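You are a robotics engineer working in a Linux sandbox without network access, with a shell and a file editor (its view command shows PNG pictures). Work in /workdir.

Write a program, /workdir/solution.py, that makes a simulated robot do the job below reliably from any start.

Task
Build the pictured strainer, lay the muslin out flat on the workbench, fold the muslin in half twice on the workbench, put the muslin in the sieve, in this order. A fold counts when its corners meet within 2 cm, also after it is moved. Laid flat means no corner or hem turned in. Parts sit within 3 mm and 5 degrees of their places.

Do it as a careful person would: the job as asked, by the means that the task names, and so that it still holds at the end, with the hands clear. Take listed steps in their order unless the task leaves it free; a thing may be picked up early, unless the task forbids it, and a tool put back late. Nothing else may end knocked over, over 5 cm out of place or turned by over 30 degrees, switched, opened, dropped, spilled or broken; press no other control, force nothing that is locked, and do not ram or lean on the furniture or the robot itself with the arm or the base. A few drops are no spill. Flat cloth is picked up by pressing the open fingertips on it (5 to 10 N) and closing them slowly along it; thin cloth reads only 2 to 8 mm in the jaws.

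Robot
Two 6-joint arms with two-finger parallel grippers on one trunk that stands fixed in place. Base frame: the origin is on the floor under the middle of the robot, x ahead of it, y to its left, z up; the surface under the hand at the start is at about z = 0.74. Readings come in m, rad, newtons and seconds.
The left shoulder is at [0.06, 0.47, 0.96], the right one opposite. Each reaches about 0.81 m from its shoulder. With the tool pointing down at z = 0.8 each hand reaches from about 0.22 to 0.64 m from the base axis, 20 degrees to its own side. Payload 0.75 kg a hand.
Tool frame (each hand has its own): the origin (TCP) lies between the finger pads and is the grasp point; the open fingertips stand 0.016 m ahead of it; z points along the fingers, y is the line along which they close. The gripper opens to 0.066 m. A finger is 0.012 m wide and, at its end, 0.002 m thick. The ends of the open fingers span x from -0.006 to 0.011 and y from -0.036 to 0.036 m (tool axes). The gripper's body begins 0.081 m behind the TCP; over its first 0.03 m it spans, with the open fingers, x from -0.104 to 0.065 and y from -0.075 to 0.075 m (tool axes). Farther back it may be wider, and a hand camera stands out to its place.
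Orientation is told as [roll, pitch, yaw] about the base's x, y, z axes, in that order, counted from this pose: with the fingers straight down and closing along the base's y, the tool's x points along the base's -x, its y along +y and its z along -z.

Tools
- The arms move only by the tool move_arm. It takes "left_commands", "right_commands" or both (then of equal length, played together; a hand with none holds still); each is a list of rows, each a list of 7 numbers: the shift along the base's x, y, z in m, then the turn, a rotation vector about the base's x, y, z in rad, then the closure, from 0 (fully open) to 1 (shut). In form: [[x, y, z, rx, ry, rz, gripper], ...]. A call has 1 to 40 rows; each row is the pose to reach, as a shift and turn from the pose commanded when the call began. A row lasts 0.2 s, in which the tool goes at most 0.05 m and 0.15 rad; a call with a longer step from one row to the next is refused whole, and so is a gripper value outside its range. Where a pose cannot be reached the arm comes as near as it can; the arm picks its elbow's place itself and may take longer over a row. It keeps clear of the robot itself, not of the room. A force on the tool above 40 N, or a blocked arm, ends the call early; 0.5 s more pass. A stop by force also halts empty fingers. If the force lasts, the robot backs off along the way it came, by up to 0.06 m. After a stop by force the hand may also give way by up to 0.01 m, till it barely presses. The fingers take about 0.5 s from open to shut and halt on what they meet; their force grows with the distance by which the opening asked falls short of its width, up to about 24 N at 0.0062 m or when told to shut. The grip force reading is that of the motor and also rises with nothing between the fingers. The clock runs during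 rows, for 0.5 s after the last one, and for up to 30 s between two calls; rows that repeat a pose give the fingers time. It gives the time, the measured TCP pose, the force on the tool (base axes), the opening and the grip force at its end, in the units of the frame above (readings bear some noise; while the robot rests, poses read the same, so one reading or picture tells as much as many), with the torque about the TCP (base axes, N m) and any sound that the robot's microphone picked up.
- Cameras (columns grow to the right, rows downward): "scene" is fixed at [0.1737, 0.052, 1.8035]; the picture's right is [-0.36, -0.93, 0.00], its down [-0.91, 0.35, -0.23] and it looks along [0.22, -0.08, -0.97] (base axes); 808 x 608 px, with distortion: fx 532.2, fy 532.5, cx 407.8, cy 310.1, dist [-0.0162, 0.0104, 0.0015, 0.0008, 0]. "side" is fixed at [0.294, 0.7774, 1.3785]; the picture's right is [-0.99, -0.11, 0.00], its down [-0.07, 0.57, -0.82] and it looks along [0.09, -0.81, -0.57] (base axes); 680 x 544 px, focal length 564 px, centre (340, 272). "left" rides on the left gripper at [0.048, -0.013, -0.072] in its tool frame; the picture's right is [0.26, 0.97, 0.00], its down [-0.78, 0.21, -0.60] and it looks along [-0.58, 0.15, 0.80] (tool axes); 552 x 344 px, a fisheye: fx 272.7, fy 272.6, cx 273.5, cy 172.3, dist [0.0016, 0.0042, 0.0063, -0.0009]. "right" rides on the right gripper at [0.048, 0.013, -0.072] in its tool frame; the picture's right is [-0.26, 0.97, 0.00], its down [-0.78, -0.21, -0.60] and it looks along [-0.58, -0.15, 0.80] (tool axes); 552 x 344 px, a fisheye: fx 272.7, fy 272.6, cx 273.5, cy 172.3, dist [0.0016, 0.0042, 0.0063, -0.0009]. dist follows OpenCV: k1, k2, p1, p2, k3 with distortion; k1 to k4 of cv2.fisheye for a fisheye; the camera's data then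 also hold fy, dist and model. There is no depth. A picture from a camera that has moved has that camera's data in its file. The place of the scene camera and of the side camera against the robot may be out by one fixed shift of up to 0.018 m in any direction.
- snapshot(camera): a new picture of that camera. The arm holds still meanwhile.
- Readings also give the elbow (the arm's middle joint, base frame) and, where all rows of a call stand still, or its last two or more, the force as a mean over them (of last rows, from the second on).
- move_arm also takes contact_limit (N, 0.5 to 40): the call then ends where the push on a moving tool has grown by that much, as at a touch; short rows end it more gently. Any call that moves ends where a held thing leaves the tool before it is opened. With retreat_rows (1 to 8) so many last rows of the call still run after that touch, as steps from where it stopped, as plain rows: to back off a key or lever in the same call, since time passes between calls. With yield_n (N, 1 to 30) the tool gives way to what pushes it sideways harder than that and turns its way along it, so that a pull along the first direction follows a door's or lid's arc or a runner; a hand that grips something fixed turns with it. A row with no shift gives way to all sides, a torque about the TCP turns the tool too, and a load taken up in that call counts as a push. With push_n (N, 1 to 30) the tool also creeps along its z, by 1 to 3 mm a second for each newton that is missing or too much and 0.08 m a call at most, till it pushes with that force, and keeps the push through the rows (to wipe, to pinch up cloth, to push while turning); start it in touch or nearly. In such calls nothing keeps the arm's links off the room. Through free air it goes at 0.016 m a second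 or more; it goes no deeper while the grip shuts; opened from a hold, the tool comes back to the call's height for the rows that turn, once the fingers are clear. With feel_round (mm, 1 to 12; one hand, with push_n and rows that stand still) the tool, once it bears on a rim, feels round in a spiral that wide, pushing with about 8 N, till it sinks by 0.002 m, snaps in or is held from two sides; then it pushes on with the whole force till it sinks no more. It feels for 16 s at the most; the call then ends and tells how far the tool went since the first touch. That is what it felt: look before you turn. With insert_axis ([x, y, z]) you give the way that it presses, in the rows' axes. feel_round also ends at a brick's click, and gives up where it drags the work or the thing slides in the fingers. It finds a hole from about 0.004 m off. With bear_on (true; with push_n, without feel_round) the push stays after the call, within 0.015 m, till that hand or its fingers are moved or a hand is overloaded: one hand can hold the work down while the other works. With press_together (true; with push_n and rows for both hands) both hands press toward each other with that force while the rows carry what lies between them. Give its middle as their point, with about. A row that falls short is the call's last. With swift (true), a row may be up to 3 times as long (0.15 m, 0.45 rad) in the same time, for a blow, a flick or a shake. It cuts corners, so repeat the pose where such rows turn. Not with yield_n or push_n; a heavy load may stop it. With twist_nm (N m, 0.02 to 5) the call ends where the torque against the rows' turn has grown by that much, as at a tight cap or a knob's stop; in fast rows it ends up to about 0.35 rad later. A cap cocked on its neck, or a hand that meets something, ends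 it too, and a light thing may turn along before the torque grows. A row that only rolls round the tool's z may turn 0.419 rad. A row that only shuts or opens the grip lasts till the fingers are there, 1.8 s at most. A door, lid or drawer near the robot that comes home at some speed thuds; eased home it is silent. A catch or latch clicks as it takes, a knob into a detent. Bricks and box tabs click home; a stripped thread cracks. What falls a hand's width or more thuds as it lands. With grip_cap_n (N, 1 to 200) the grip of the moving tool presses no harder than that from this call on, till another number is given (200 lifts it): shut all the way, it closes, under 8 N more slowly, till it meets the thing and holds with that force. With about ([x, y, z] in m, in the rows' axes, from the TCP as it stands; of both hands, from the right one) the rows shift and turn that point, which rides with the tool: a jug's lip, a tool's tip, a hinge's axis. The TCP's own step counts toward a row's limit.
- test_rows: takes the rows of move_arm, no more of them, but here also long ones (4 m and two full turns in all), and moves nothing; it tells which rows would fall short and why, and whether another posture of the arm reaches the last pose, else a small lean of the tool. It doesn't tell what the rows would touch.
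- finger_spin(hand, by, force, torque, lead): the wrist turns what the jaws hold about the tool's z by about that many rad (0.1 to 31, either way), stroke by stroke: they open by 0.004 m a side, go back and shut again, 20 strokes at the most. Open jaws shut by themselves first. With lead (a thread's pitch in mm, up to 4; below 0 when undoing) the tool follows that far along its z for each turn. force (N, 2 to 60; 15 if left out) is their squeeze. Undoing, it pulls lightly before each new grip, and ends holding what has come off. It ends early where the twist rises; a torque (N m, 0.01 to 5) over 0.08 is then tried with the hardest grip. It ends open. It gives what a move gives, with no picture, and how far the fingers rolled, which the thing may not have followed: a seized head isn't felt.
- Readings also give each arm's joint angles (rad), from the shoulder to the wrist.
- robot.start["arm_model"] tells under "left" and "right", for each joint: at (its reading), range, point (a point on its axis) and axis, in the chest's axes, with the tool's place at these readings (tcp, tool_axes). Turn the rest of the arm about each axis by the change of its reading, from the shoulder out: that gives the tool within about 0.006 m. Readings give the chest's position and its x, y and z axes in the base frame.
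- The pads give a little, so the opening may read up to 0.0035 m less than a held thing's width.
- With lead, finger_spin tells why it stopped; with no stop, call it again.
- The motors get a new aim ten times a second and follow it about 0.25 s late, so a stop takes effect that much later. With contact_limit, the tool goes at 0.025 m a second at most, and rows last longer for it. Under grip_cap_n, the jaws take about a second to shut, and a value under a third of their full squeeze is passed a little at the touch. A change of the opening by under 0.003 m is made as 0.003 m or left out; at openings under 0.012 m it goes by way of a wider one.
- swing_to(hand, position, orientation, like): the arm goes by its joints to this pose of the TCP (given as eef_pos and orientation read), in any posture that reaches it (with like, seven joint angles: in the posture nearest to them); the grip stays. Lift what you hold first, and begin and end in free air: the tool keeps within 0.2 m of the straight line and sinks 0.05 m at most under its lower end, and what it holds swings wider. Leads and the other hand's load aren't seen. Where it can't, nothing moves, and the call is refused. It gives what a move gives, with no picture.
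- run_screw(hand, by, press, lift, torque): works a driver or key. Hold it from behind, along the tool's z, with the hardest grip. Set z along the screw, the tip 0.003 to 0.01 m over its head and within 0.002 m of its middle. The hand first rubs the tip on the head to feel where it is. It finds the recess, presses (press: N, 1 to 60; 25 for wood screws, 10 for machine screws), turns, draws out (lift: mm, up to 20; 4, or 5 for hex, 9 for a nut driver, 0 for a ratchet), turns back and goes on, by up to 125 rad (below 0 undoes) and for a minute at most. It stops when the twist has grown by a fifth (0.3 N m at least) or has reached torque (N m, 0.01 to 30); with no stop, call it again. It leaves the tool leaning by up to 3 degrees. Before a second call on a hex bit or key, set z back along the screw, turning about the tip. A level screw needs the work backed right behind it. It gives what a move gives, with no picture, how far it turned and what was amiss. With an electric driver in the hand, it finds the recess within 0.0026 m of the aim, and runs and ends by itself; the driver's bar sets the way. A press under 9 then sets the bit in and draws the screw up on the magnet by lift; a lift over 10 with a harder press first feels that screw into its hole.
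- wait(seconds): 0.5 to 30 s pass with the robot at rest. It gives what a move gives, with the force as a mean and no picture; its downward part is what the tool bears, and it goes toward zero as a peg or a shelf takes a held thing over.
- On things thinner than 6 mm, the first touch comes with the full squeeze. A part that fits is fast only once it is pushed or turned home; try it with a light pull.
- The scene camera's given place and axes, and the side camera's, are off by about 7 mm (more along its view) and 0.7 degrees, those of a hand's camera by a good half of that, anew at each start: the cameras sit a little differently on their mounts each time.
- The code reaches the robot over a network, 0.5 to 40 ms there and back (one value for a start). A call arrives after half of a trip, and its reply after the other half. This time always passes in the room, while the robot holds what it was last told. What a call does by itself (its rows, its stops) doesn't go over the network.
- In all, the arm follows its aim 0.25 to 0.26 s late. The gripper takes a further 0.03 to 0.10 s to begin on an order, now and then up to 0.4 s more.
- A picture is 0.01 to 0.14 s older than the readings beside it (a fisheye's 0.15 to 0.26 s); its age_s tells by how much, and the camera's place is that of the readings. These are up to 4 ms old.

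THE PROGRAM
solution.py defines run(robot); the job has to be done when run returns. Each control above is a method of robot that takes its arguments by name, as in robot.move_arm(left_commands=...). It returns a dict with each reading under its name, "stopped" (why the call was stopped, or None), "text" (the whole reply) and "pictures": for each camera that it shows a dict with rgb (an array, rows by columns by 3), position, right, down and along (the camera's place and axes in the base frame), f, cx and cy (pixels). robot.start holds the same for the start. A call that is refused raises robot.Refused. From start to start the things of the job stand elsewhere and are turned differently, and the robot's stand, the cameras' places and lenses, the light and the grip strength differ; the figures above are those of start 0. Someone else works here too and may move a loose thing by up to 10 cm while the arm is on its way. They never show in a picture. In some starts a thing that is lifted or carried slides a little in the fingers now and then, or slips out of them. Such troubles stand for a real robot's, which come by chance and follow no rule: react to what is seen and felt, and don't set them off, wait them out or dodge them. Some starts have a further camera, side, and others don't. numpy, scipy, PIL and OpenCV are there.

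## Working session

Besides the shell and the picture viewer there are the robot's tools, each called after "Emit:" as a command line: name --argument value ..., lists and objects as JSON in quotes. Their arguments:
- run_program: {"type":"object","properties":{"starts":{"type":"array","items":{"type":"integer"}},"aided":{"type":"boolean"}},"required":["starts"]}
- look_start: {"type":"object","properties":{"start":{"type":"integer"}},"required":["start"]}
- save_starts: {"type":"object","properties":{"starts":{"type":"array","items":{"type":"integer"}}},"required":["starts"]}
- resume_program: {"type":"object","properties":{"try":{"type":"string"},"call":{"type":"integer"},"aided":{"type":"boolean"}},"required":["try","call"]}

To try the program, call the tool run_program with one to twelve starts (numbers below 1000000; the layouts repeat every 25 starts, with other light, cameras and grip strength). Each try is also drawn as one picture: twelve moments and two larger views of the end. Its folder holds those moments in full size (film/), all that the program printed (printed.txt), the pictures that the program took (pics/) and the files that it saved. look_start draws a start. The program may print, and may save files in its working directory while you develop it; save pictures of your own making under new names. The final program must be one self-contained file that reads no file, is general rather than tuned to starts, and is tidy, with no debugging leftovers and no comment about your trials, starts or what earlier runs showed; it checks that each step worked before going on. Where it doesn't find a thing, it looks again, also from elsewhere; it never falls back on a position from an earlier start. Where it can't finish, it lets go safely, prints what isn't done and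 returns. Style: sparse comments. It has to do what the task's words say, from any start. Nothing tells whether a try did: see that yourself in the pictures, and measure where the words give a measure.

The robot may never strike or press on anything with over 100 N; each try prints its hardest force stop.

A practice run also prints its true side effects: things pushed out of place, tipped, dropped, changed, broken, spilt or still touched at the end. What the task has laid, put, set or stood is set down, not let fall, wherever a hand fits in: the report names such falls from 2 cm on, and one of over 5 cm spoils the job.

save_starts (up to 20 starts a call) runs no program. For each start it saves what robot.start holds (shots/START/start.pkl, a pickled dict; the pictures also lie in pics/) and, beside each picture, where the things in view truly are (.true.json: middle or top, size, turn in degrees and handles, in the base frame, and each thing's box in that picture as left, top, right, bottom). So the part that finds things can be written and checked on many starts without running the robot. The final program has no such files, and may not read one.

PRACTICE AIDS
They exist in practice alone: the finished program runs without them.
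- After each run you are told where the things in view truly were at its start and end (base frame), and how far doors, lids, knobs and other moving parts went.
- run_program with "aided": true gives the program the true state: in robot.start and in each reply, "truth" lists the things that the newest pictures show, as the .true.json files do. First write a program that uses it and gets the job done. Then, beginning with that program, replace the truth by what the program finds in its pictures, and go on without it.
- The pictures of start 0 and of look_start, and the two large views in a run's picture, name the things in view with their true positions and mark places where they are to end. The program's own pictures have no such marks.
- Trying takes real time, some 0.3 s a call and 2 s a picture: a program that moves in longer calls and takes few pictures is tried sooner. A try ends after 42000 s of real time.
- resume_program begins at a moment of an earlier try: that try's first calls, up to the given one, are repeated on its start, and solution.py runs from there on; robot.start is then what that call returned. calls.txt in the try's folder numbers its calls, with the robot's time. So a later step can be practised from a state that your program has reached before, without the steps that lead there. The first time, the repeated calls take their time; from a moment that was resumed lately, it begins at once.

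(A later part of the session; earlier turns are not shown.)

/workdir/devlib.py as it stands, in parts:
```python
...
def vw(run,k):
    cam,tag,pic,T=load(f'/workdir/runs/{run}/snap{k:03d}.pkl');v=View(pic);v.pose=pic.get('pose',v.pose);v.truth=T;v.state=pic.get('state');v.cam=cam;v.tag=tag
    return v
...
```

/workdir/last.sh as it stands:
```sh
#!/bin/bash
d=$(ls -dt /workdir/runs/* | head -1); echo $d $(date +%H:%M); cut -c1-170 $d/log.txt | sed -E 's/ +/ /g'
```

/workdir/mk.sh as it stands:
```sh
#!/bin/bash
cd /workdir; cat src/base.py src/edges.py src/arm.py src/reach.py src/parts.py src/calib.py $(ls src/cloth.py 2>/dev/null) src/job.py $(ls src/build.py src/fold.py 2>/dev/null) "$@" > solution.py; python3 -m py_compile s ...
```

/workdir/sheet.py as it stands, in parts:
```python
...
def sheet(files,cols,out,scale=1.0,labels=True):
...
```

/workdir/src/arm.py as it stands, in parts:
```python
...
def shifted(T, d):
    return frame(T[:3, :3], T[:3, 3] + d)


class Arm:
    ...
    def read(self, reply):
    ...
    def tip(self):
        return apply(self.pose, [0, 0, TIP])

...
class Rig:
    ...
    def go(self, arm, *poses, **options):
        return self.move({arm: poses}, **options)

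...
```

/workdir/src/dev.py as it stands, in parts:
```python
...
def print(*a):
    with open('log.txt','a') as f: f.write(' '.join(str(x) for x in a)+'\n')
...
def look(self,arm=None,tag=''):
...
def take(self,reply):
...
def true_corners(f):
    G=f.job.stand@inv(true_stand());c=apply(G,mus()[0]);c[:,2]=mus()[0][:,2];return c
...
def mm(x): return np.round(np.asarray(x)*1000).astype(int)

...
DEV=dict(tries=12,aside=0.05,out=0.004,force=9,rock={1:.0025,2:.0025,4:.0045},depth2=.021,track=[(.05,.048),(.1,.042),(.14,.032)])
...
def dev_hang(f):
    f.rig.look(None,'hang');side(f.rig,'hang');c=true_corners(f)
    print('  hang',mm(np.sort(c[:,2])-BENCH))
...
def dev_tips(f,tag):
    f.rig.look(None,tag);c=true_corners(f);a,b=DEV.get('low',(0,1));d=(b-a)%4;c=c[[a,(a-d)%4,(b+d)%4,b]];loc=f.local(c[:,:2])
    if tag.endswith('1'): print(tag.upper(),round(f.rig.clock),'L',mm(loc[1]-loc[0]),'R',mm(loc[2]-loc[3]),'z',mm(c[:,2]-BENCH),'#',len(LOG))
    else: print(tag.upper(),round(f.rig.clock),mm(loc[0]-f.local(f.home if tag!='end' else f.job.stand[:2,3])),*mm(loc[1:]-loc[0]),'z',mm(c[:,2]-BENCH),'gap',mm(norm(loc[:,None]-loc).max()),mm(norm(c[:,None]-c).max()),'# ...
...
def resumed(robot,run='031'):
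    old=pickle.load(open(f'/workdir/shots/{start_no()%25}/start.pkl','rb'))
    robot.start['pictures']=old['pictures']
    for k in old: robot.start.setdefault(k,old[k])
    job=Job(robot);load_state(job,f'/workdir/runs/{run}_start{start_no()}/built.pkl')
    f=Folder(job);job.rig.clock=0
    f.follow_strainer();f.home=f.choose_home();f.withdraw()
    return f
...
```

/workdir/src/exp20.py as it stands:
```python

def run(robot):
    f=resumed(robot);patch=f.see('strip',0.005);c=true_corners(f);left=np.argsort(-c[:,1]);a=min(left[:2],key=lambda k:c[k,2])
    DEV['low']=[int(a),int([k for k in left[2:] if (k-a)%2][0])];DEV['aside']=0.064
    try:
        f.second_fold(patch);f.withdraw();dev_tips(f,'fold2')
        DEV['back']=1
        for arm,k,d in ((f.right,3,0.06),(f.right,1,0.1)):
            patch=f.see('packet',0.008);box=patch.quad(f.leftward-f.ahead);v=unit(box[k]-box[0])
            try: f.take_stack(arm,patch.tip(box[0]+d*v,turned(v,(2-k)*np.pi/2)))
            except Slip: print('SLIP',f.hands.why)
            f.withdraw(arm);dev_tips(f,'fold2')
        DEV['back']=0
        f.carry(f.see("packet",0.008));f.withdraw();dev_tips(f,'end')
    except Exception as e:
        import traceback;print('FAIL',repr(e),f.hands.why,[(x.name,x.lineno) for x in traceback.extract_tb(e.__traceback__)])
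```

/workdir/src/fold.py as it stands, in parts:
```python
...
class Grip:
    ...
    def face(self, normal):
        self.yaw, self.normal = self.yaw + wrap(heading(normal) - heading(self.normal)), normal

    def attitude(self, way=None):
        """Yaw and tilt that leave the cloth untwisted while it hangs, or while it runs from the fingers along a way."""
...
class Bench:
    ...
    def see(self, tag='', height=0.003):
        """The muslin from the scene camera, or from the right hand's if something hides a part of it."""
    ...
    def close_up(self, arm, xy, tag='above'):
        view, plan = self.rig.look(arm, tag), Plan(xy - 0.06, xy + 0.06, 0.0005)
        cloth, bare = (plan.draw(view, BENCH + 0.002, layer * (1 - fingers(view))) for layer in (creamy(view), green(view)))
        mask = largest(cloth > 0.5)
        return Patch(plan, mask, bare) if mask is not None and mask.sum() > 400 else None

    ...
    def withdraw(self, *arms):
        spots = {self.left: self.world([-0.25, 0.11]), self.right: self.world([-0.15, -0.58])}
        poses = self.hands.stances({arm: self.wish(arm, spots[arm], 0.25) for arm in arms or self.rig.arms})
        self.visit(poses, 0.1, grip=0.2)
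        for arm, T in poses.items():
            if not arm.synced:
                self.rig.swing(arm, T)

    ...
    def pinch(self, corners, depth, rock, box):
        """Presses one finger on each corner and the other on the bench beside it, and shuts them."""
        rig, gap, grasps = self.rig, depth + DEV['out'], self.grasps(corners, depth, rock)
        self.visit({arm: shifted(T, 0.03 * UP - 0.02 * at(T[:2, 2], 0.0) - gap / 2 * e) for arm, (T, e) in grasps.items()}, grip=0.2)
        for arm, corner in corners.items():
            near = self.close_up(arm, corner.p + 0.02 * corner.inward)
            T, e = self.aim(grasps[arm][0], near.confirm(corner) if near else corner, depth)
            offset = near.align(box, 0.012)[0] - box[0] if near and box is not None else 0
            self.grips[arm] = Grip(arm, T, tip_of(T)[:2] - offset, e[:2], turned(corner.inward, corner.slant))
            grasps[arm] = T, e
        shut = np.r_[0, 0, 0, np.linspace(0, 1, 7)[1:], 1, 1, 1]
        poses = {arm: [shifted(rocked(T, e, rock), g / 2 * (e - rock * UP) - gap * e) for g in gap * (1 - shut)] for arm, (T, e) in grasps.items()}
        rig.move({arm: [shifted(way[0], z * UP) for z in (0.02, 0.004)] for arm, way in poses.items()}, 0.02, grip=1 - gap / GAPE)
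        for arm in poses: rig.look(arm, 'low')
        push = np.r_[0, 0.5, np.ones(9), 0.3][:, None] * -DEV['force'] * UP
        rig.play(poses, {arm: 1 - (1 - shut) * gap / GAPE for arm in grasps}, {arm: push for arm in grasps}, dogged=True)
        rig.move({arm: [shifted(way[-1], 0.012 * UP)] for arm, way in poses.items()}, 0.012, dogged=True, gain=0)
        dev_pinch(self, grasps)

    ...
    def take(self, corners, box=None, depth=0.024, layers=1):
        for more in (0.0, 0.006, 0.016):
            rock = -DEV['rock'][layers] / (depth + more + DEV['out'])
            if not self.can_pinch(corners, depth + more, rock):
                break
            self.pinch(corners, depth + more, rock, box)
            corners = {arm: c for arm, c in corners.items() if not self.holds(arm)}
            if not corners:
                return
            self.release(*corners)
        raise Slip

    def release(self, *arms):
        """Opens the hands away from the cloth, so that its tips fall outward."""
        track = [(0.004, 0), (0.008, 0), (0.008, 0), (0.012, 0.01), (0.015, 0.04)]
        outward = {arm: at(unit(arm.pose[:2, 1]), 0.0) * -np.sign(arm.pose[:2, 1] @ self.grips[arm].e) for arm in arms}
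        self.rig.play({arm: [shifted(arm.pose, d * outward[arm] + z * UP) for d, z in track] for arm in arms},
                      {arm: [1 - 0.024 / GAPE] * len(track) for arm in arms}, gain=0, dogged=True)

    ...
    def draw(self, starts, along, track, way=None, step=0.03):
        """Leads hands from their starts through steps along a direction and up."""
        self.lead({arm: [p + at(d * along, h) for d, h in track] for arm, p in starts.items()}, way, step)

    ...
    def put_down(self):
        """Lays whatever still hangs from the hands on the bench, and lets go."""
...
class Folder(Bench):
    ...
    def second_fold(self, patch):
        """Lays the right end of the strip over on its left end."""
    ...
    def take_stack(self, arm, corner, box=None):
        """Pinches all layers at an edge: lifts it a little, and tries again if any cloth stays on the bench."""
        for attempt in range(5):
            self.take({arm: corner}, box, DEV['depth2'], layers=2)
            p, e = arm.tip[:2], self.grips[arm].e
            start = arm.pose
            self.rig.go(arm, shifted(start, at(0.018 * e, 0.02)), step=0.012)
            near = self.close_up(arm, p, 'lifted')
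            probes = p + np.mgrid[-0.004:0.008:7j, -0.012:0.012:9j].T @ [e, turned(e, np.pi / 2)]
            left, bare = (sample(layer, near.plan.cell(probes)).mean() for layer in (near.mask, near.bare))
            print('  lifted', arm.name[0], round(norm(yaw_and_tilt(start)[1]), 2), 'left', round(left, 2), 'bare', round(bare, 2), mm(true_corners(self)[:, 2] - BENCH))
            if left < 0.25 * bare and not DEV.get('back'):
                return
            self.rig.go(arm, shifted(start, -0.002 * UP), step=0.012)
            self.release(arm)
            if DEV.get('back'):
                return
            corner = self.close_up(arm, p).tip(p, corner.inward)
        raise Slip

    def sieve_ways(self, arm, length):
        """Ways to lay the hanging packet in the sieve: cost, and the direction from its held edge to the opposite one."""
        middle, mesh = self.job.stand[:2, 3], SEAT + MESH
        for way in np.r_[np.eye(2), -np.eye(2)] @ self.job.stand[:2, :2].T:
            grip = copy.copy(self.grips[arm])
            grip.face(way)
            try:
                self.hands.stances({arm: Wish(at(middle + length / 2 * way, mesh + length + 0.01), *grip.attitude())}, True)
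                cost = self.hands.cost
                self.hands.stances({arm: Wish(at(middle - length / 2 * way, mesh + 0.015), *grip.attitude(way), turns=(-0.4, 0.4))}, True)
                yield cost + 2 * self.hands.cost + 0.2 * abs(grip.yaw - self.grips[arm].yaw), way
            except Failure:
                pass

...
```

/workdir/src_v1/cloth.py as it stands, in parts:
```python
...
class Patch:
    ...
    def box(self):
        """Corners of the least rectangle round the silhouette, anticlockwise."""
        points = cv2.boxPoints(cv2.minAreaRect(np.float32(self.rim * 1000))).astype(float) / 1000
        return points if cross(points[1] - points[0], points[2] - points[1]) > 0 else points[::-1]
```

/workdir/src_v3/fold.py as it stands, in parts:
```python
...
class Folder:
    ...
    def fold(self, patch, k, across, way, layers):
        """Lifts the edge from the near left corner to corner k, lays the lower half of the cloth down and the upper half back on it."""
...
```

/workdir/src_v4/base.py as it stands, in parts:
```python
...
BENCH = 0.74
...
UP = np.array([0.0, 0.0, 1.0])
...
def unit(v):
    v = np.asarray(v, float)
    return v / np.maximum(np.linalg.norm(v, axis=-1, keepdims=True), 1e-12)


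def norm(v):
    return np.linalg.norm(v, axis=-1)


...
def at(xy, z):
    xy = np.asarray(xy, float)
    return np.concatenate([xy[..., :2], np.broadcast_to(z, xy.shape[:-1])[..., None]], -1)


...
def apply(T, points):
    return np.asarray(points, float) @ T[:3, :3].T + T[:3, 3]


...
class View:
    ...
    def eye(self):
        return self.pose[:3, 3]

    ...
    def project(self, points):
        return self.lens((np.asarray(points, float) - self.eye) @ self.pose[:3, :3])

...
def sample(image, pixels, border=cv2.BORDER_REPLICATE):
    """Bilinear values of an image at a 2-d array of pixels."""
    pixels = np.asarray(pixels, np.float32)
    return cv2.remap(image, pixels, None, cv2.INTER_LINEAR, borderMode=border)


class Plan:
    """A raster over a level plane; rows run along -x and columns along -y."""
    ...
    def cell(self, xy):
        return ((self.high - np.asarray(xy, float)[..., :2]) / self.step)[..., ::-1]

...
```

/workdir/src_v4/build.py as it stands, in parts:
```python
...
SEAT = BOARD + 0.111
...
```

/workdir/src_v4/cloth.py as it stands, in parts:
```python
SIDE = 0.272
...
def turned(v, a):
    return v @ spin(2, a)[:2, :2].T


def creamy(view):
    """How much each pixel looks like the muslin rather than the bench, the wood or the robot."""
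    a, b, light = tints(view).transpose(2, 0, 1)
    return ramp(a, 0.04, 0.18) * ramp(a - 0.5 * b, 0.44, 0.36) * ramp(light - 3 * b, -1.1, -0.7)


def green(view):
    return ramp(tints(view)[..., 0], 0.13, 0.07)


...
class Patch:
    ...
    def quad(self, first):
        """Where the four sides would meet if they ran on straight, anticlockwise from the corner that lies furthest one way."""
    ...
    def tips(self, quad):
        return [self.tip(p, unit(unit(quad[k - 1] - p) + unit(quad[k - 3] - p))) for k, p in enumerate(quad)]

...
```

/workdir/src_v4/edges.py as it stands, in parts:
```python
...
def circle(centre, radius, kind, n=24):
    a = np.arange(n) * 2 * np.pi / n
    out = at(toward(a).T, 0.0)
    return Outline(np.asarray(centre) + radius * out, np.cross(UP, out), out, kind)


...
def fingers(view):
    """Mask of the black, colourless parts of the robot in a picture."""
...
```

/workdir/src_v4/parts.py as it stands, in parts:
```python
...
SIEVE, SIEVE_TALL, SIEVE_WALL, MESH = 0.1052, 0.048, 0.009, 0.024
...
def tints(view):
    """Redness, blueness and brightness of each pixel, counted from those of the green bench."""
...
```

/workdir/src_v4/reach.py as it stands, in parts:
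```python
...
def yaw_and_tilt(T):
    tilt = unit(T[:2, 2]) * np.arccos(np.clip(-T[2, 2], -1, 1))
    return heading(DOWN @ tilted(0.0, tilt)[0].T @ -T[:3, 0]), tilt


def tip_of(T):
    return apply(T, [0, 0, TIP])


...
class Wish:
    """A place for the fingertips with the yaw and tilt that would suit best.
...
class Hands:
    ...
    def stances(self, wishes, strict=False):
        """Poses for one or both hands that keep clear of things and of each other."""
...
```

```bash
cd /workdir && ./last.sh; cat tags.py; cat devlib.py | head -40
```

```text
/workdir/runs/039_start5 01:46
strainer 0.58 [-3 1] 1
 pinch r2.2 t50 s0 # 5
 lifted r 0.1 left 0.0 bare 0.0 [40 34 1 12]
 pinch r1.6 t43 s0 # 10
 lifted r 0.1 left 0.74 bare 0.0 [23 11 1 11]
 pinch r1.8 t42 s-29 # 15
 lifted r 0.1 left 0.14 bare 0.0 [49 16 1 9]
 pinch r0.0 t61 s52 # 20
 pinch r0.0 t35 s-52 # 23
 pinch r0.0 t29 s-57 # 26
FAIL Slip() (np.float64(1.0), [(np.float64(0.0), None), (np.float64(0.0), np.float64(0.03177327383107266))]) [('run', 2292), ('second_fold', 2095), ('take_stack', 2112), 
import sys,glob
from devlib import *
# tags.py cols scale run tag,tag [zoom]
cols=int(sys.argv[1]);sc=float(sys.argv[2]);tags=sys.argv[4].split(',');ims=[];lab=[];zoom=len(sys.argv)>5
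for run in sys.argv[3].split(','):
  for k in range(1,len(glob.glob(f'/workdir/runs/{run}/snap*.pkl'))+1):
    cam,tag,_,_=pickle.load(open(f'/workdir/runs/{run}/snap{k:03d}.pkl','rb'))
    if not any(t in cam+':'+tag for t in tags): continue
    v=vw(run,k);im=v.rgb[...,::-1].copy();m=muslin(v.truth)
    if v.cam in('left','right'):
        im=im[::-1,::-1].copy()
        if zoom: im=cv2.resize(im[150:322,138:414],(552,344),interpolation=cv2.INTER_CUBIC)
    elif m:
        u=v.project(np.array(m['centre']));w,h=(368,230) if v.cam=='side' else (184,115) if zoom else (276,172)
        x,y=int(np.clip(u[0]-w/2,0,v.w-w)),int(np.clip(u[1]-h/2,0,v.h-h));im=cv2.resize(im[y:y+h,x:x+w],(552,344),interpolation=cv2.INTER_CUBIC)
    else: im=cv2.resize(im,(552,344))
    ims.append(im);lab.append(f'{run[9:]} {k} {v.cam} {v.tag}')
sheet(ims,cols,'/workdir/v/a.png',sc,lab)
import sys,pickle,glob,json,cv2,numpy as np
from show import *
np.set_printoptions(linewidth=200,suppress=True,precision=4)
for _f in ('edges','arm','reach','parts','calib','cloth','job'): exec(open(f'/workdir/src/{_f}.py').read())
def truth0(s):
    return json.load(open(f'/workdir/shots/{s%25}/pics/000_scene.true.json'))['things']
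def named(T): return {t['name']:t for t in T[::-1]}
def overlay(v,items,scale=2,box=None):
    im=cv2.resize(v.rgb[...,::-1],None,fx=scale,fy=scale,interpolation=cv2.INTER_CUBIC)
    for px,col in items:
        for p in px:
            if np.all(np.abs(p)<3000): cv2.circle(im,(int((p[0]+.5)*scale*8-4),int((p[1]+.5)*scale*8-4)),8,col,-1,cv2.LINE_AA,3)
    if box is not None:
        x0,y0,x1,y1=[int(b*scale) for b in box];im=im[max(y0,0):y1,max(x0,0):x1]
    return im
def vw(run,k):
    cam,tag,pic,T=load(f'/workdir/runs/{run}/snap{k:03d}.pkl');v=View(pic);v.pose=pic.get('pose',v.pose);v.truth=T;v.state=pic.get('state');v.cam=cam;v.tag=tag
    return v
def gauge(st,T=None):
    s=named(T or []).get('drip stand',st['known']['drip stand']) if T is not None else st['known']['drip stand']
    return st['stand']@inv(level([*s['centre'][:2],np.radians(s['yaw']+90)],BOARD))
```

```bash
cd /workdir && cat > t39.py <<'EOF'
from devlib import *
ims=[];lab=[]
for k in (6,11,16):
    v=vw('039_start5',k);T=v.state['right']['pose'];tip=tip_of(T)
    v0=vw('039_start5',k-1);p=tip_of(v0.state['right']['pose'])[:2]
    for vv in (vw('039_start5',k-3),v):
        plan=Plan(p-0.06,p+0.06,0.0004)
        im=plan.draw(vv,BENCH+0.002)[...,::-1].copy()
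        f=plan.draw(vv,BENCH+0.002,fingers(vv));im[...,2]=np.clip(im[...,2]+60*f,0,255)
        c=plan.cell(p).astype(int);cv2.circle(im,tuple(map(int,c)),3,(0,0,255),-1)
        c=plan.cell(tip).astype(int);cv2.circle(im,tuple(map(int,c)),3,(255,0,0),-1)
        ims.append(im);lab.append(str(k))
sheet(ims,6,'v/a.png',0.9,lab)
EOF
python3 t39.py
```

```text
(no output)
```

View /workdir/v/a.png

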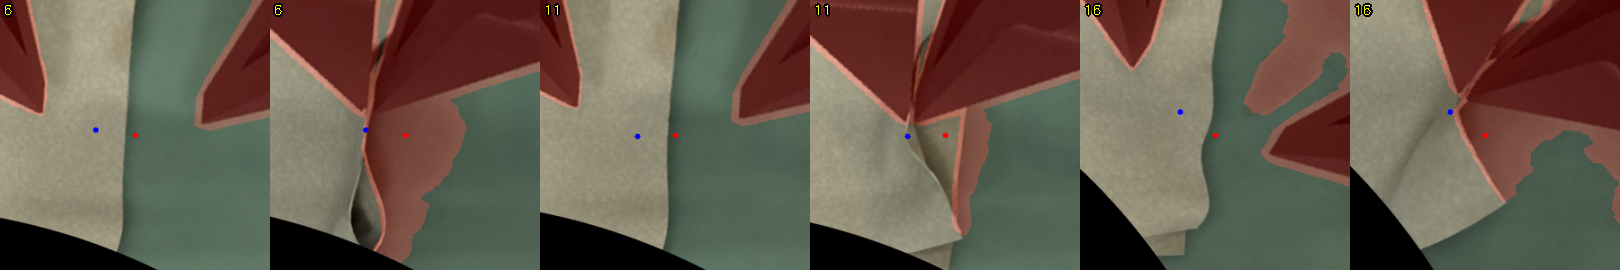

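```bash
cd /workdir && grep -n -A12 "^def fingers\|^def tints\|^def ramp\|^def cover" src/*.py | cut -d- -f3- | head -70; cat > t39.py <<'EOF'
from devlib import *
for k in (6,11,16):
    v=vw('039_start5',k);T=v.state['right']['pose'];tip=tip_of(T)
    v0=vw('039_start5',k-1);p=tip_of(v0.state['right']['pose'])[:2];e=unit(tip[:2]-p)
    probes = p + np.mgrid[0.0:0.01:6j, 0:0.012:7j].T @ [e, unit(T[:2,0])]
    px=v.project(at(probes,BENCH+.002))
    print(k,[round(float(sample(l,px).mean()),2) for l in (creamy(v),green(v))],sample(tints(v),px).mean((0,1)))
    px=v.project(apply(T,[[[0.004,y,-0.012] for y in (-.008,.008)]]));print(sample(tints(v),px))
EOF
python3 t39.py
```

```text
src/edges.py:169:def fingers(view):
    """Mask of the black, colourless parts of the robot in a picture."""
    rgb = cv2.GaussianBlur(view.rgb, (0, 0), 1.0).astype(np.float32)
    top = rgb.max(-1)
    dark = ((top < 85) & (rgb[..., 0] - rgb[..., 2] < 4 + 0.12 * top)).astype(np.uint8)
    labels, n = ndimage.label(cv2.morphologyEx(dark, cv2.MORPH_OPEN, np.ones((3, 3), np.uint8)))
    big = np.bincount(labels.ravel()) > 2500
    big[0] = False
    return cv2.dilate(big[labels].astype(np.uint8), np.ones((9, 9), np.uint8))

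src/parts.py:101:def cover(view, points, mask=None):
    """Adds the hull of some points to a mask."""
    mask = np.zeros((view.h, view.w), np.uint8) if mask is None else mask
    hull = cv2.convexHull(np.clip(view.project(points), -3000, 3000).astype(np.int32))
    cv2.fillConvexPoly(mask, hull, 1)
    cv2.polylines(mask, [hull], True, 1, 5)
    return mask


def leg_hull(T):
    return apply(T, np.vstack([circle(z * UP, LEG_RADIUS + 0.001, STEP, 12).points for z in (0, 0.06, LEG)]))



src/parts.py:132:def tints(view):
    """Redness, blueness and brightness of each pixel, counted from those of the green bench."""
    if not hasattr(view, 'tint'):
        log = np.log(cv2.GaussianBlur(view.rgb.astype(np.float32), (0, 0), 0.8) + 8)
        t = np.dstack([log[..., 0] - log[..., 1], log[..., 2] - log[..., 1], log[..., 1]])
        green = (t[..., 0] + t[..., 1] < -0.17) & (t[..., 0] < -0.05) & (t[..., 1] < 0.05) & (t[..., 2] > 4.0)
        view.tint = t - (np.median(t[green], 0) if green.sum() > 500 else np.float32([-0.2, -0.14, 5.0]))
    return view.tint


src/parts.py:142:def ramp(value, low, high):
    return np.clip((value - low) / (high - low), 0, 1)


def disc_mean(image, inner, outer):
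    n = int(outer / ROOM.step) + 1
    r = np.hypot(*np.mgrid[-n:n + 1, -n:n + 1]) * ROOM.step
    kernel = ((r >= inner) & (r <= outer)).astype(np.float32)
    return cv2.filter2D(image.astype(np.float32), -1, kernel / kernel.sum(), borderType=cv2.BORDER_CONSTANT)


def peak(score):
    return ROOM.world(np.unravel_index(np.argmax(score), score.shape)[::-1])
6 [0.01, 1.0] [ 0.022  -0.0157 -0.428 ]
[[[ 0.182   0.0475 -1.1444]
  [ 0.186   0.0636 -0.9714]]]
11 [0.99, 0.0] [ 0.2778 -0.0872 -0.1422]
[[[ 0.1325  0.075  -1.2056]
  [ 0.1908  0.0568 -0.9564]]]
16 [0.59, 0.41] [ 0.1277 -0.0082 -0.1205]
[[[ 0.1438  0.0194 -1.4955]
  [ 0.1838  0.0454 -0.9626]]]
```

```bash
cd /workdir && python3 - <<'EOF'
s=open('src/fold.py').read()
a=s.index("            p, e = arm.tip[:2], self.grips[arm].e\n            start = arm.pose")
b=s.index("        raise Slip\n\n    def sieve_ways")
new='''            p, e, start = arm.tip[:2], corner.inward, arm.pose
            self.rig.go(arm, shifted(start, at(0.018 * e, 0.02)), step=0.012)
            view, hem = self.rig.look(arm, 'lifted'), turned(e, np.pi / 2)
            probes = p + np.mgrid[0:0.01:6j, 0:0.012:7j].T @ [e, hem * np.sign(hem @ start[:2, 0])]
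            left = sample(creamy(view), view.project(at(probes, BENCH + 0.002))).mean()
            print('  lifted', arm.name[0], round(norm(yaw_and_tilt(start)[1]), 2), 'left', round(left, 2), mm(true_corners(self)[:, 2] - BENCH))
            if left < 0.3 and not DEV.get('back'):
                return
            self.rig.go(arm, shifted(start, at(0.012 * e, -0.002)), step=0.012)
            self.release(arm)
            if DEV.get('back'):
                return
            corner = self.close_up(arm, p).tip(p, e)
'''
open('src/fold.py','w').write(s[:a]+new+s[b:])
EOF
./mk.sh src/dev.py src/exp20.py
```

```text
(no output)
```

Emit:
resume_program --try "031_start5" --call 323 --aided true

```text
start 5: the program ran to its end; ended at 525 s after 109 calls; force stops 0; side effects: none; picture: runs/040_start5/film.png
truly, at the start (base frame, m): bamboo leg middle [0.338, 0.324, 0.81], turned 89.0 degrees; bamboo leg middle [0.336, 0.264, 0.81], turned 89.0 degrees; bamboo leg middle [0.335, 0.204, 0.81], turned 89.0 degrees; bamboo leg middle [0.334, 0.144, 0.81], turned 89.0 degrees; sieve middle [0.551, 0.4, 0.772], turned 178.0 degrees; muslin middle [0.461, -0.12, 0.76], its own corners [[0.552, -0.113, 0.741], [0.5, -0.052, 0.741], [0.399, -0.062, 0.741], [0.477, -0.2, 0.741]], 21% lying open; workbench top [0.599, -0.096, 0.74], turned 89.0 degrees; sieve top [0.551, 0.4, 0.772], turned -2.0 degrees; drip stand middle [0.495, 0.171, 0.771], turned -91.0 degrees; parts board middle [0.462, 0.292, 0.75], turned -91.0 degrees; basket middle [0.374, -0.462, 0.765], turned -91.0 degrees
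truly, at the end (base frame, m): bamboo leg middle [0.58, 0.261, 0.816], turned 114.0 degrees; bamboo leg middle [0.401, 0.088, 0.816], turned 51.0 degrees; bamboo leg middle [0.404, 0.264, 0.816], turned 108.0 degrees; sieve middle [0.491, 0.174, 0.883], turned 179.0 degrees; muslin middle [0.497, 0.093, 0.885], its own corners [[0.45, 0.061, 0.869], [0.44, 0.196, 0.896], [0.436, 0.106, 0.914], [0.562, 0.053, 0.755]], 23% lying open; workbench top [0.599, -0.096, 0.74], turned 89.0 degrees; sieve top [0.491, 0.174, 0.883], turned 89.0 degrees; basket middle [0.374, -0.462, 0.765], turned -91.0 degrees; parts board middle [0.462, 0.292, 0.75], turned -91.0 degrees; steel platter middle [0.549, -0.465, 0.752], turned -91.0 degrees; drip stand middle [0.491, 0.174, 0.771], turned -91.0 degrees; small balance middle [0.482, -0.679, 0.772], turned -91.0 degrees; yellow key middle [0.403, -0.727, 0.773], slid to -0.0 (shut 0.0, open 0.002)
truly, parts that move: yellow key slides from 0 (shut) to 2 (open) mm: -0 at the start, -0 to -0 on the way, -0 at the end
```

```bash
cd /workdir && ./last.sh
```

```text
/workdir/runs/040_start5 01:59
strainer 0.56 [-3 1] 1
 pinch r2.0 t43 s0 # 5
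 lifted r 0.1 left 0.01 [43 39 1 12]
 hang [ 1 13 46 51]
 stub [ 2 -1]
 land [0 1]
 land [0 1]
 land [0 1]
FOLD2 444 [ 17 -15] [-1 -1] [3 4] [-2 -5] z [ 1 1 10 8] gap 10 11 # 13
 pinch r2.2 t50 s0 # 17
 lifted r 0.32 left 1.0 [33 27 1 7]
FOLD2 459 [21 3] [-2 -1] [1 6] [-5 -2] z [1 1 5 2] gap 10 10 # 19
 pinch r1.8 t84 s0 # 23
 lifted r 0.1 left 1.0 [12 11 1 1]
FOLD2 475 [12 7] [-2 -1] [3 6] [-7 -6] z [1 1 7 3] gap 16 16 # 25
strainer 0.57 [-3 1] 1
 pinch l2.2 t34 s0 # 30
 lifted l 0.1 left 1.0 [28 46 1 27]
 pinch l3.2 t33 s0 # 35
 lifted l 0.1 left 1.0 [13 40 1 2]
 SHORT 503.4 pinch<take<take_stack<carry< left row 6: the arm would meet the 
 SHORT 504.2 pinch<take<take_stack<carry< left row 1: the arm would meet the 
 SHORT 505.4 pinch<take<take_stack<carry< left row 1: the arm would meet the 
 SHORT 506.6 pinch<take<take_stack<carry< left row 1: the arm would meet the 
 SHORT 507.4 pinch<take<take_stack<carry< left row 1: the arm would meet the 
 SHORT 508.1 pinch<take<take_stack<carry< left row 1: the arm would meet the 
 SHORT 508.8 pinch<take<take_stack<carry< left row 1: the arm would meet the 
 SHORT 509.5 pinch<take<take_stack<carry< left row 1: the arm would meet the 
 SHORT 510.3 pinch<take<take_stack<carry< left row 1: the arm would meet the 
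 pinch l2.0 t38 s6 # 40
 lifted l 0.11 left 0.08 [15 14 1 1]
 carry left [ 1. -0.]
 hang [ 1 46 140 296]
 hang [ 26 128 196 281]
END 525 [-53 -70] [127 -49] [ 15 -45] [ 1 90] z [174 15 129 156] gap 188 235 # 47
```

```bash
cd /workdir && python3 tags.py 3 0.8 040_start5 low,pinched,lifted z
```

```text
(no output)
```

View /workdir/v/a.png

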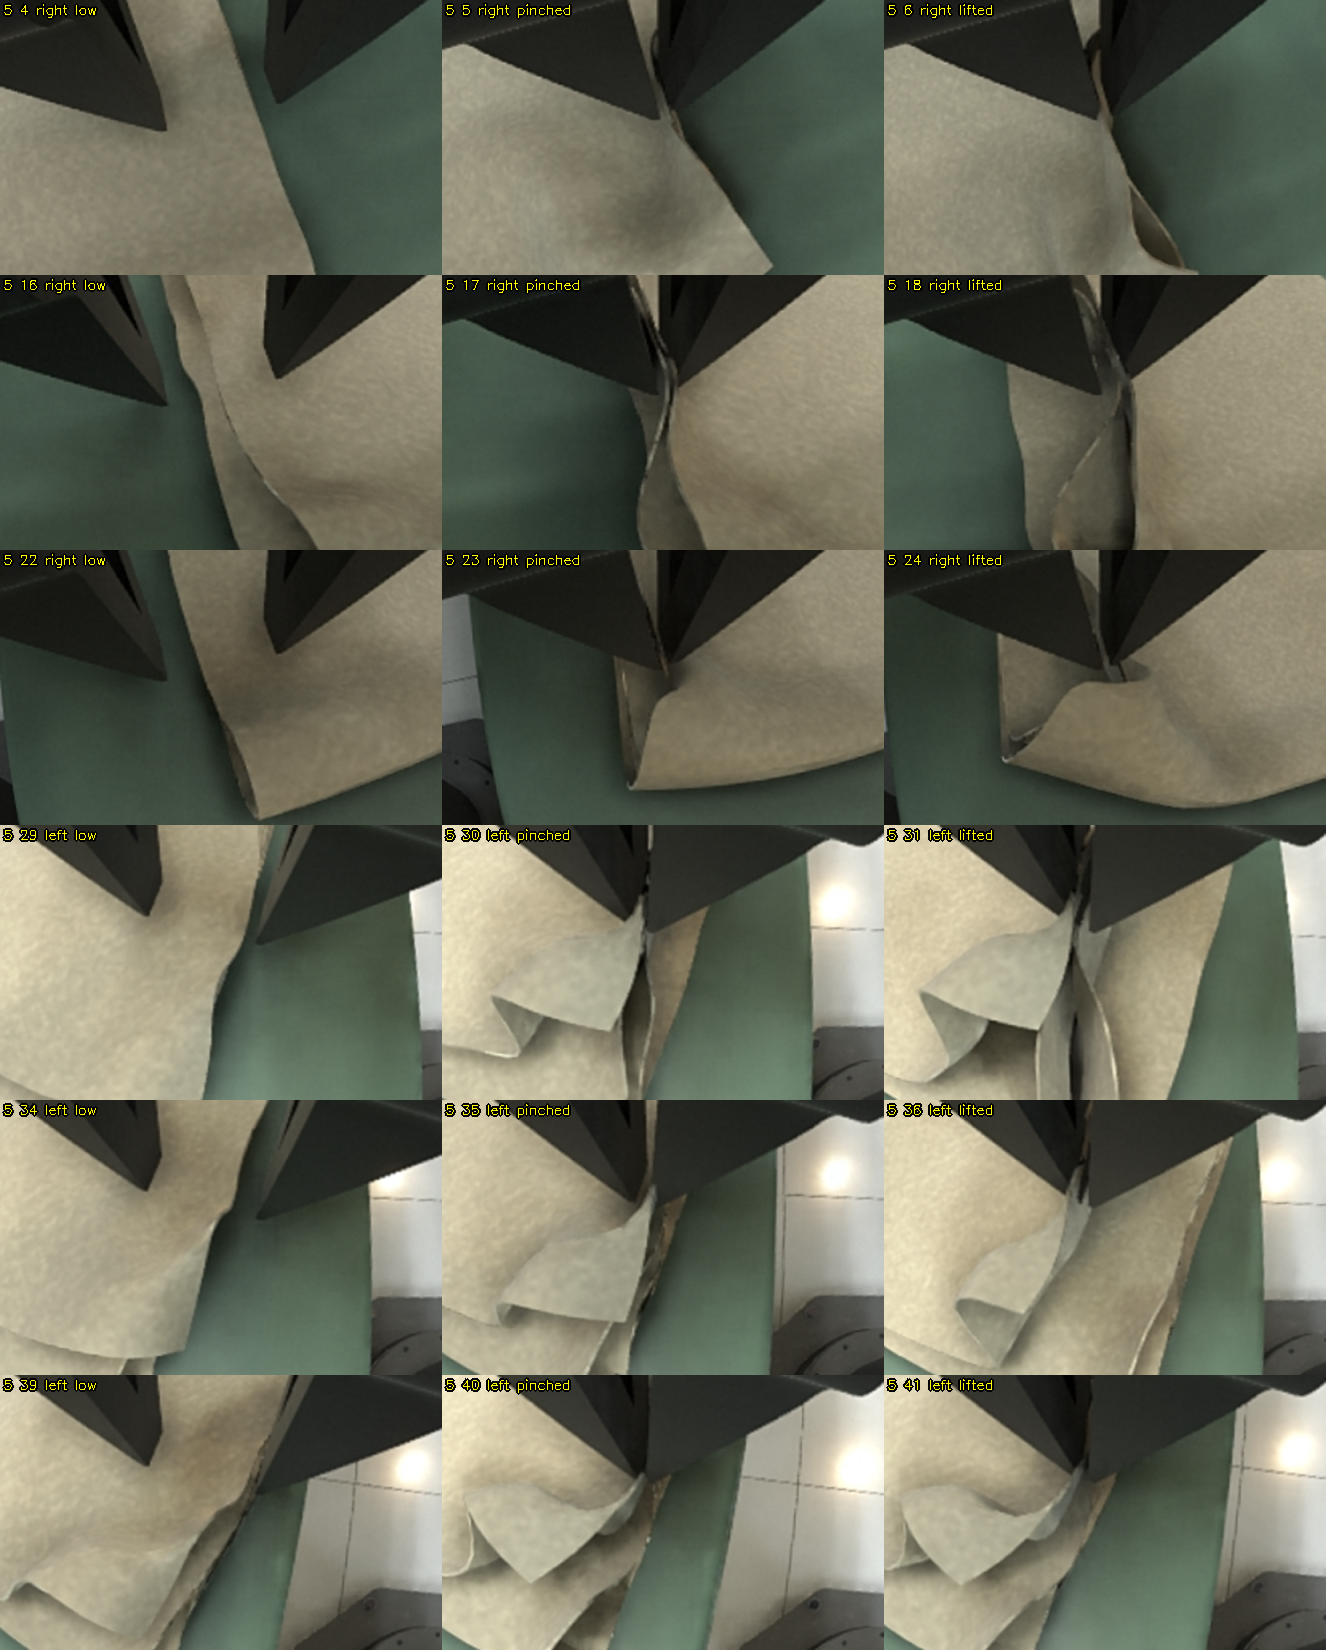

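```bash
cd /workdir && python3 - <<'EOF'
s=open('src/fold.py').read()
a=s.index("    def sieve_ways(self")
new='''    def ways(self, arm, middle, axes, length):
        """Ways to lay the hanging packet down: cost, and the direction from its held edge to the opposite one."""
        for way in axes:
            grip = copy.copy(self.grips[arm])
            grip.face(way)
            try:
                self.hands.stances({arm: Wish(middle + at(length / 2 * way, length + 0.01), *grip.attitude())}, True)
                cost = self.hands.cost
                self.hands.stances({arm: Wish(middle + at(-length / 2 * way, 0.015), *grip.attitude(way), turns=(-0.4, 0.4))}, True)
                yield cost + 2 * self.hands.cost + 0.2 * abs(grip.yaw - self.grips[arm].yaw), way
            except Failure:
                pass

    def carry(self, arm, corner, middle, axes, depth):
        """Takes the packet by the middle of its spine and lays it down about a point."""
        self.take({arm: corner}, None, depth, 2)
        self.rig.go(arm, shifted(arm.pose, at(0.008 * corner.inward, 0.025)), step=0.012)
        self.rig.look(arm, 'lifted')
        length = SIDE / 2 - depth + 0.004
        way = min(self.ways(arm, middle, axes, length), key=lambda option: option[0])[1]
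        print('  carry', arm.name, np.round(way, 1))
        self.draw({arm: at(arm.tip, 0.0)}, corner.inward, [(0.03, 0.07), (0.07, length), (0.07, middle[2] - BENCH + length + 0.05)], None, 0.025)
        dev_hang(self)
        self.grips[arm].face(way)
        start = {arm: middle + at((SIDE / 4 + 0.004) * way, -BENCH)}
        self.draw(start, -way, [(0, length + 0.05), (0, length + 0.02)])
        dev_hang(self)
        self.draw(start, -way, [(0.004, length), (0.03, length - 0.012), (0.65 * length, 0.5 * length), (length, 0.018)], way, 0.02)
        self.rig.look(arm, 'laid')
        self.release(arm)
'''
open('src/fold.py','w').write(s[:a]+new)
open('src/exp21.py','w').write('''
def spine(f,k):
    patch=f.see('packet',0.008);box=patch.quad(f.leftward-f.ahead)
    return patch.tip((box[k]+box[k-3])/2,turned(unit(box[k-3]-box[k]),np.pi/2))
def run(robot):
    f=resumed(robot);patch=f.see('strip',0.005);c=true_corners(f);left=np.argsort(-c[:,1]);a=min(left[:2],key=lambda k:c[k,2])
    DEV['low']=[int(a),int([k for k in left[2:] if (k-a)%2][0])];DEV['aside']=0.064
    try:
        f.second_fold(patch);f.withdraw();dev_tips(f,'fold2')
        spot=at(f.home+0.09*f.ahead-0.08*f.leftward,BENCH)
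        f.carry(f.right,spine(f,1),spot,[f.leftward],0.015);f.withdraw();dev_tips(f,'moved')
        f.carry(f.right,spine(f,1),spot,[f.ahead],0.022);f.withdraw();dev_tips(f,'moved')
        f.carry(f.left,spine(f,0),at(f.job.stand[:2,3],SEAT+MESH),np.r_[np.eye(2), -np.eye(2)] @ f.job.stand[:2, :2].T,0.018);f.withdraw();dev_tips(f,'end')
    except Exception as e:
        import traceback;print('FAIL',repr(e),f.hands.why,[(x.name,x.lineno) for x in traceback.extract_tb(e.__traceback__)])
''')
EOF
./mk.sh src/dev.py src/exp21.py; head -3 runs/040_start5/calls.txt | cut -c1-200; sed -n '322,326p;352,362p' runs/040_start5/calls.txt | cut -c1-120
```

```text
1 2.3 s swing_to
2 4.5 s swing_to
3 4.5 s snapshot
322 415.9 s move_arm
323 421.2 s move_arm
324 421.2 s snapshot
325 422.5 s move_arm
326 423.3 s swing_to
352 447.1 s move_arm
353 447.1 s snapshot
354 448.4 s move_arm
355 448.4 s snapshot
356 451.4 s move_arm
357 452.3 s move_arm
358 452.3 s snapshot
359 453.5 s move_arm
360 453.5 s snapshot
361 454.6 s move_arm
362 456.1 s move_arm
```

Emit:
resume_program --try "031_start5" --call 323 --aided true

```text
start 5: the program ran to its end; ended at 471 s after 52 calls; force stops 0; side effects: none; picture: runs/041_start5/film.png
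truly, at the start (base frame, m): bamboo leg middle [0.338, 0.324, 0.81], turned 89.0 degrees; bamboo leg middle [0.336, 0.264, 0.81], turned 89.0 degrees; bamboo leg middle [0.335, 0.204, 0.81], turned 89.0 degrees; bamboo leg middle [0.334, 0.144, 0.81], turned 89.0 degrees; sieve middle [0.551, 0.4, 0.772], turned 178.0 degrees; muslin middle [0.461, -0.12, 0.76], its own corners [[0.552, -0.113, 0.741], [0.5, -0.052, 0.741], [0.399, -0.062, 0.741], [0.477, -0.2, 0.741]], 21% lying open; workbench top [0.599, -0.096, 0.74], turned 89.0 degrees; sieve top [0.551, 0.4, 0.772], turned -2.0 degrees; drip stand middle [0.495, 0.171, 0.771], turned -91.0 degrees; parts board middle [0.462, 0.292, 0.75], turned -91.0 degrees; basket middle [0.374, -0.462, 0.765], turned -91.0 degrees
truly, at the end (base frame, m): bamboo leg middle [0.577, 0.085, 0.816], turned 138.0 degrees; bamboo leg middle [0.58, 0.261, 0.816], turned 114.0 degrees; bamboo leg middle [0.401, 0.088, 0.816], turned 51.0 degrees; bamboo leg middle [0.404, 0.264, 0.816], turned 108.0 degrees; sieve middle [0.491, 0.174, 0.883], turned 179.0 degrees; muslin middle [0.367, -0.097, 0.743], its own corners [[0.316, -0.025, 0.75], [0.311, -0.039, 0.748], [0.307, -0.025, 0.741], [0.306, -0.026, 0.745]], 26% lying open; workbench top [0.599, -0.096, 0.74], turned 89.0 degrees; sieve top [0.491, 0.174, 0.883], turned 89.0 degrees; basket middle [0.374, -0.462, 0.765], turned -91.0 degrees; parts board middle [0.462, 0.292, 0.75], turned -91.0 degrees; steel platter middle [0.549, -0.465, 0.752], turned -91.0 degrees; drip stand middle [0.491, 0.174, 0.771], turned -91.0 degrees
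truly, parts that move: yellow key slides from 0 (shut) to 2 (open) mm: -0 at the start, -0 to -0 on the way, -0 at the end
```

```bash
cd /workdir && ./last.sh; python3 tags.py 5 0.6 041_start5 pinched,lifted,side:hang,laid,moved,end
```

```text
/workdir/runs/041_start5 02:05
strainer 0.56 [-3 1] 1
 pinch r1.6 t47 s0 # 5
 lifted r 0.1 left 0.01 [37 33 1 12]
 hang [ 1 12 36 40]
 stub [ 1 -1]
 land [0 1]
 land [0 1]
 land [0 1]
FOLD2 444 [ 16 -12] [-1 -1] [6 1] [ 0 -8] z [ 1 2 11 8] gap 11 12 # 13
 STOP 452.9 pinch<take<carry<_run_code<_ in row 2 (right hand): the held thing left t
 pinch r0.0 t130 s0 # 17
 pinch r0.0 t129 s0 # 20
 STOP 469.2 pinch<take<carry<_run_code<_ in row 2 (right hand): the held thing left t
 pinch r0.0 t129 s0 # 23
FAIL Slip() (np.float64(1.0), [(np.float64(0.0), None), (np.float64(0.0), np.float64(0.08000000000000007))]) [('run', 2293), ('carry', 2143), ('take', 1898)]
```

View /workdir/v/a.png

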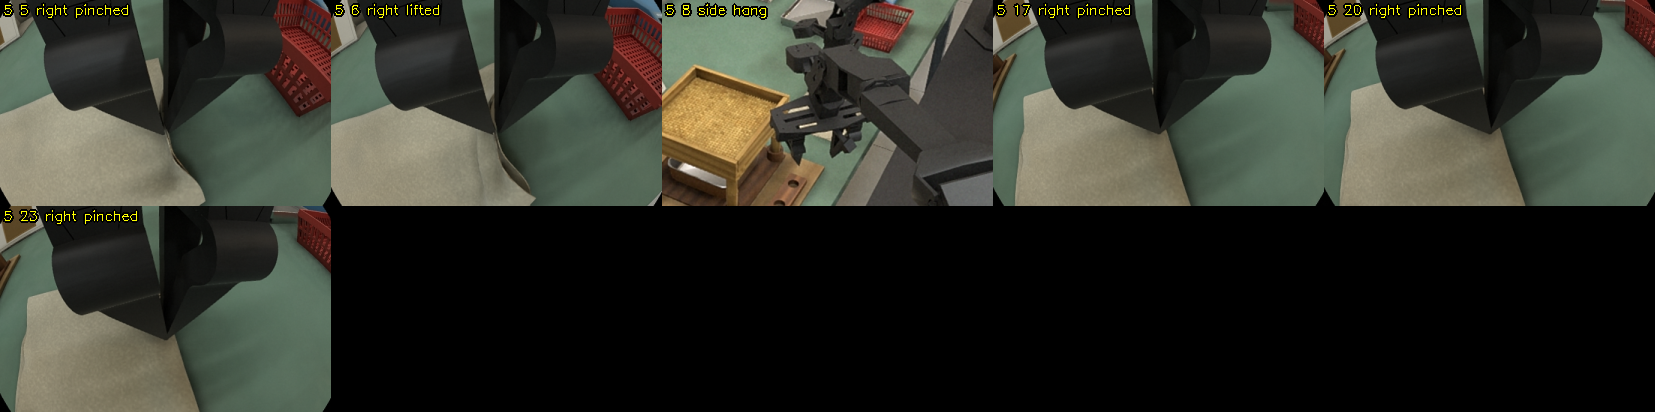

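```bash
cd /workdir && python3 tags.py 4 0.7 041_start5 low,pinched z
```

```text
(no output)
```

View /workdir/v/a.png

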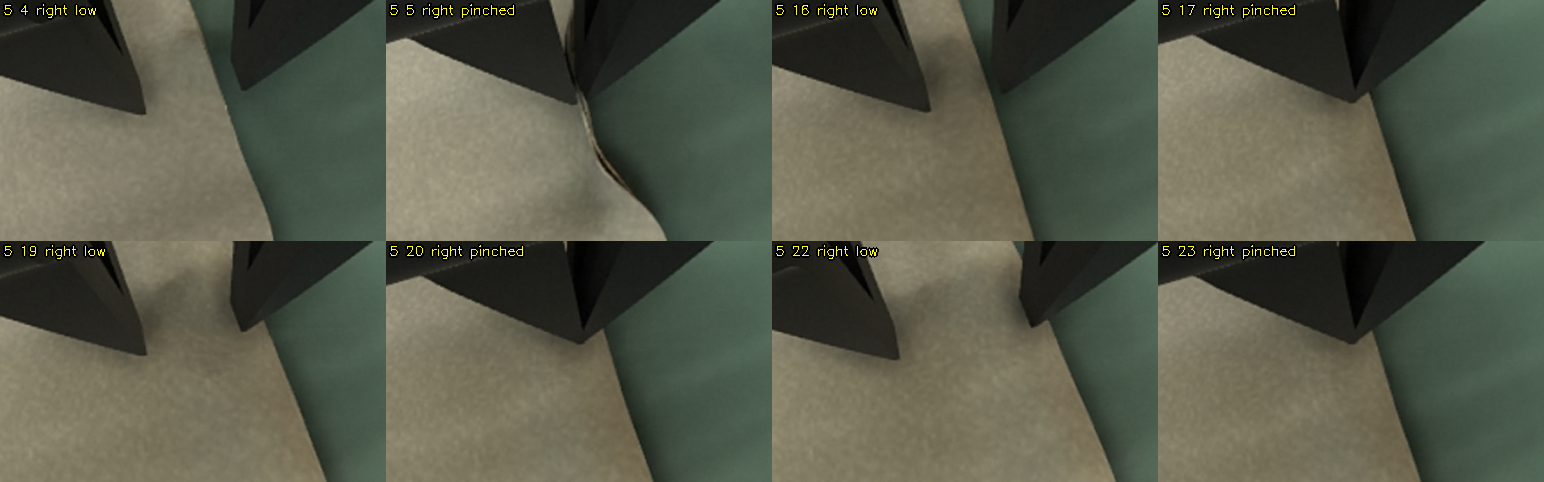

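```bash
cd /workdir && python3 - <<'EOF'
s=open('src/fold.py').read()
s=s.replace("g / 2 * (e - rock * UP) - gap * e) for g in","g / 2 * (e - rock * UP) - gap * e + DEV.get('share', 0) * (gap - g) * (e - rock * UP)) for g in")
open('src/fold.py','w').write(s)
s=open('src/exp21.py').read()
a=s.index("        f.carry(f.right");b=s.index("    except Exception")
s=s[:a]+'''        DEV.update(share=1,out=0.008,force=9);DEV['rock'][2]=0.0008
        for k in range(3):
            try:
                if k==1:
                    patch=f.see('packet',0.008);c=patch.tips(patch.quad(f.leftward-f.ahead))[2]
                    DEV['long']=0.05
                    f.carry(f.right,c,spot,[unit(f.leftward-f.ahead)],0.026)
                else:
                    DEV['long']=0
                    f.carry(f.right,spine(f,1),spot,[f.ahead if k else f.leftward],0.024)
            except Slip: print('SLIP');f.put_down()
            f.withdraw();dev_tips(f,'moved')
'''+s[b:]
open('src/exp21.py','w').write(s)
s=open('src/fold.py').read()
s=s.replace("length = SIDE / 2 - depth + 0.004","length = SIDE / 2 - depth + 0.004 + DEV['long']").replace("at((SIDE / 4 + 0.004) * way","at((SIDE / 4 + 0.004 + DEV['long'] / 2) * way")
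open('src/fold.py','w').write(s)
EOF
./mk.sh src/dev.py src/exp21.py
```

```text
(no output)
```

Emit:
resume_program --try "031_start5" --call 323 --aided true

```text
start 5: the program ran to its end; ended at 511 s after 91 calls; force stops 0; side effects: none; picture: runs/042_start5/film.png
truly, at the start (base frame, m): bamboo leg middle [0.338, 0.324, 0.81], turned 89.0 degrees; bamboo leg middle [0.336, 0.264, 0.81], turned 89.0 degrees; bamboo leg middle [0.335, 0.204, 0.81], turned 89.0 degrees; bamboo leg middle [0.334, 0.144, 0.81], turned 89.0 degrees; sieve middle [0.551, 0.4, 0.772], turned 178.0 degrees; muslin middle [0.461, -0.12, 0.76], its own corners [[0.552, -0.113, 0.741], [0.5, -0.052, 0.741], [0.399, -0.062, 0.741], [0.477, -0.2, 0.741]], 21% lying open; workbench top [0.599, -0.096, 0.74], turned 89.0 degrees; sieve top [0.551, 0.4, 0.772], turned -2.0 degrees; drip stand middle [0.495, 0.171, 0.771], turned -91.0 degrees; parts board middle [0.462, 0.292, 0.75], turned -91.0 degrees; basket middle [0.374, -0.462, 0.765], turned -91.0 degrees
truly, at the end (base frame, m): bamboo leg middle [0.58, 0.261, 0.816], turned 114.0 degrees; bamboo leg middle [0.401, 0.088, 0.816], turned 51.0 degrees; bamboo leg middle [0.404, 0.264, 0.816], turned 108.0 degrees; sieve middle [0.491, 0.174, 0.883], turned 179.0 degrees; muslin middle [0.409, -0.104, 0.754], its own corners [[0.445, -0.074, 0.745], [0.442, -0.023, 0.741], [0.435, -0.042, 0.741], [0.437, -0.065, 0.741]], 24% lying open; workbench top [0.599, -0.096, 0.74], turned 89.0 degrees; sieve top [0.491, 0.174, 0.883], turned 89.0 degrees; basket middle [0.374, -0.462, 0.765], turned -91.0 degrees; parts board middle [0.462, 0.292, 0.75], turned -91.0 degrees; steel platter middle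 [0.549, -0.465, 0.752], turned -91.0 degrees; drip stand middle [0.491, 0.174, 0.771], turned -91.0 degrees; small balance middle [0.482, -0.679, 0.772], turned -91.0 degrees; yellow key middle [0.403, -0.727, 0.773], slid to -0.0 (shut 0.0, open 0.002)
truly, parts that move: yellow key slides from 0 (shut) to 2 (open) mm: -0 at the start, -0 to -0 on the way, -0 at the end
```

```bash
cd /workdir && ./last.sh | tail -n +9; python3 tags.py 5 0.6 042_start5 pinched,lifted,side:hang,laid,moved,end
```

```text
 land [0 0]
FOLD2 444 [ 16 -11] [-1 -1] [5 0] [-1 -9] z [ 1 1 10 7] gap 11 11 # 13
 STOP 452.4 pinch<take<carry<_run_code<_ in row 2 (right hand): the held thing left t
 pinch r1.1 t127 s0 # 17
 carry right [0. 1.]
 hang [ 1 2 7 11]
 hang [ 1 2 7 11]
MOVED 465 [17 -3] [ 0 -1] [6 0] [ 0 -9] z [ 1 2 11 7] gap 11 12 # 24
 pinch r1.6 t150 s0 # 28
 carry right [-0.7 0.7]
 hang [29 38 50 62]
 hang [ 3 13 25 38]
MOVED 486 [ 13 -60] [ 1 24] [19 38] [ 1 22] z [1 0 5 9] gap 42 42 # 35
 pinch r1.4 t106 s0 # 39
 carry right [ 1. -0.]
 hang [ 1 11 38 41]
 hang [ 1 9 17 19]
MOVED 511 [143 -35] [ 3 -23] [ 11 -32] [ 6 19] z [1 1 5 1] gap 51 51 # 46
```

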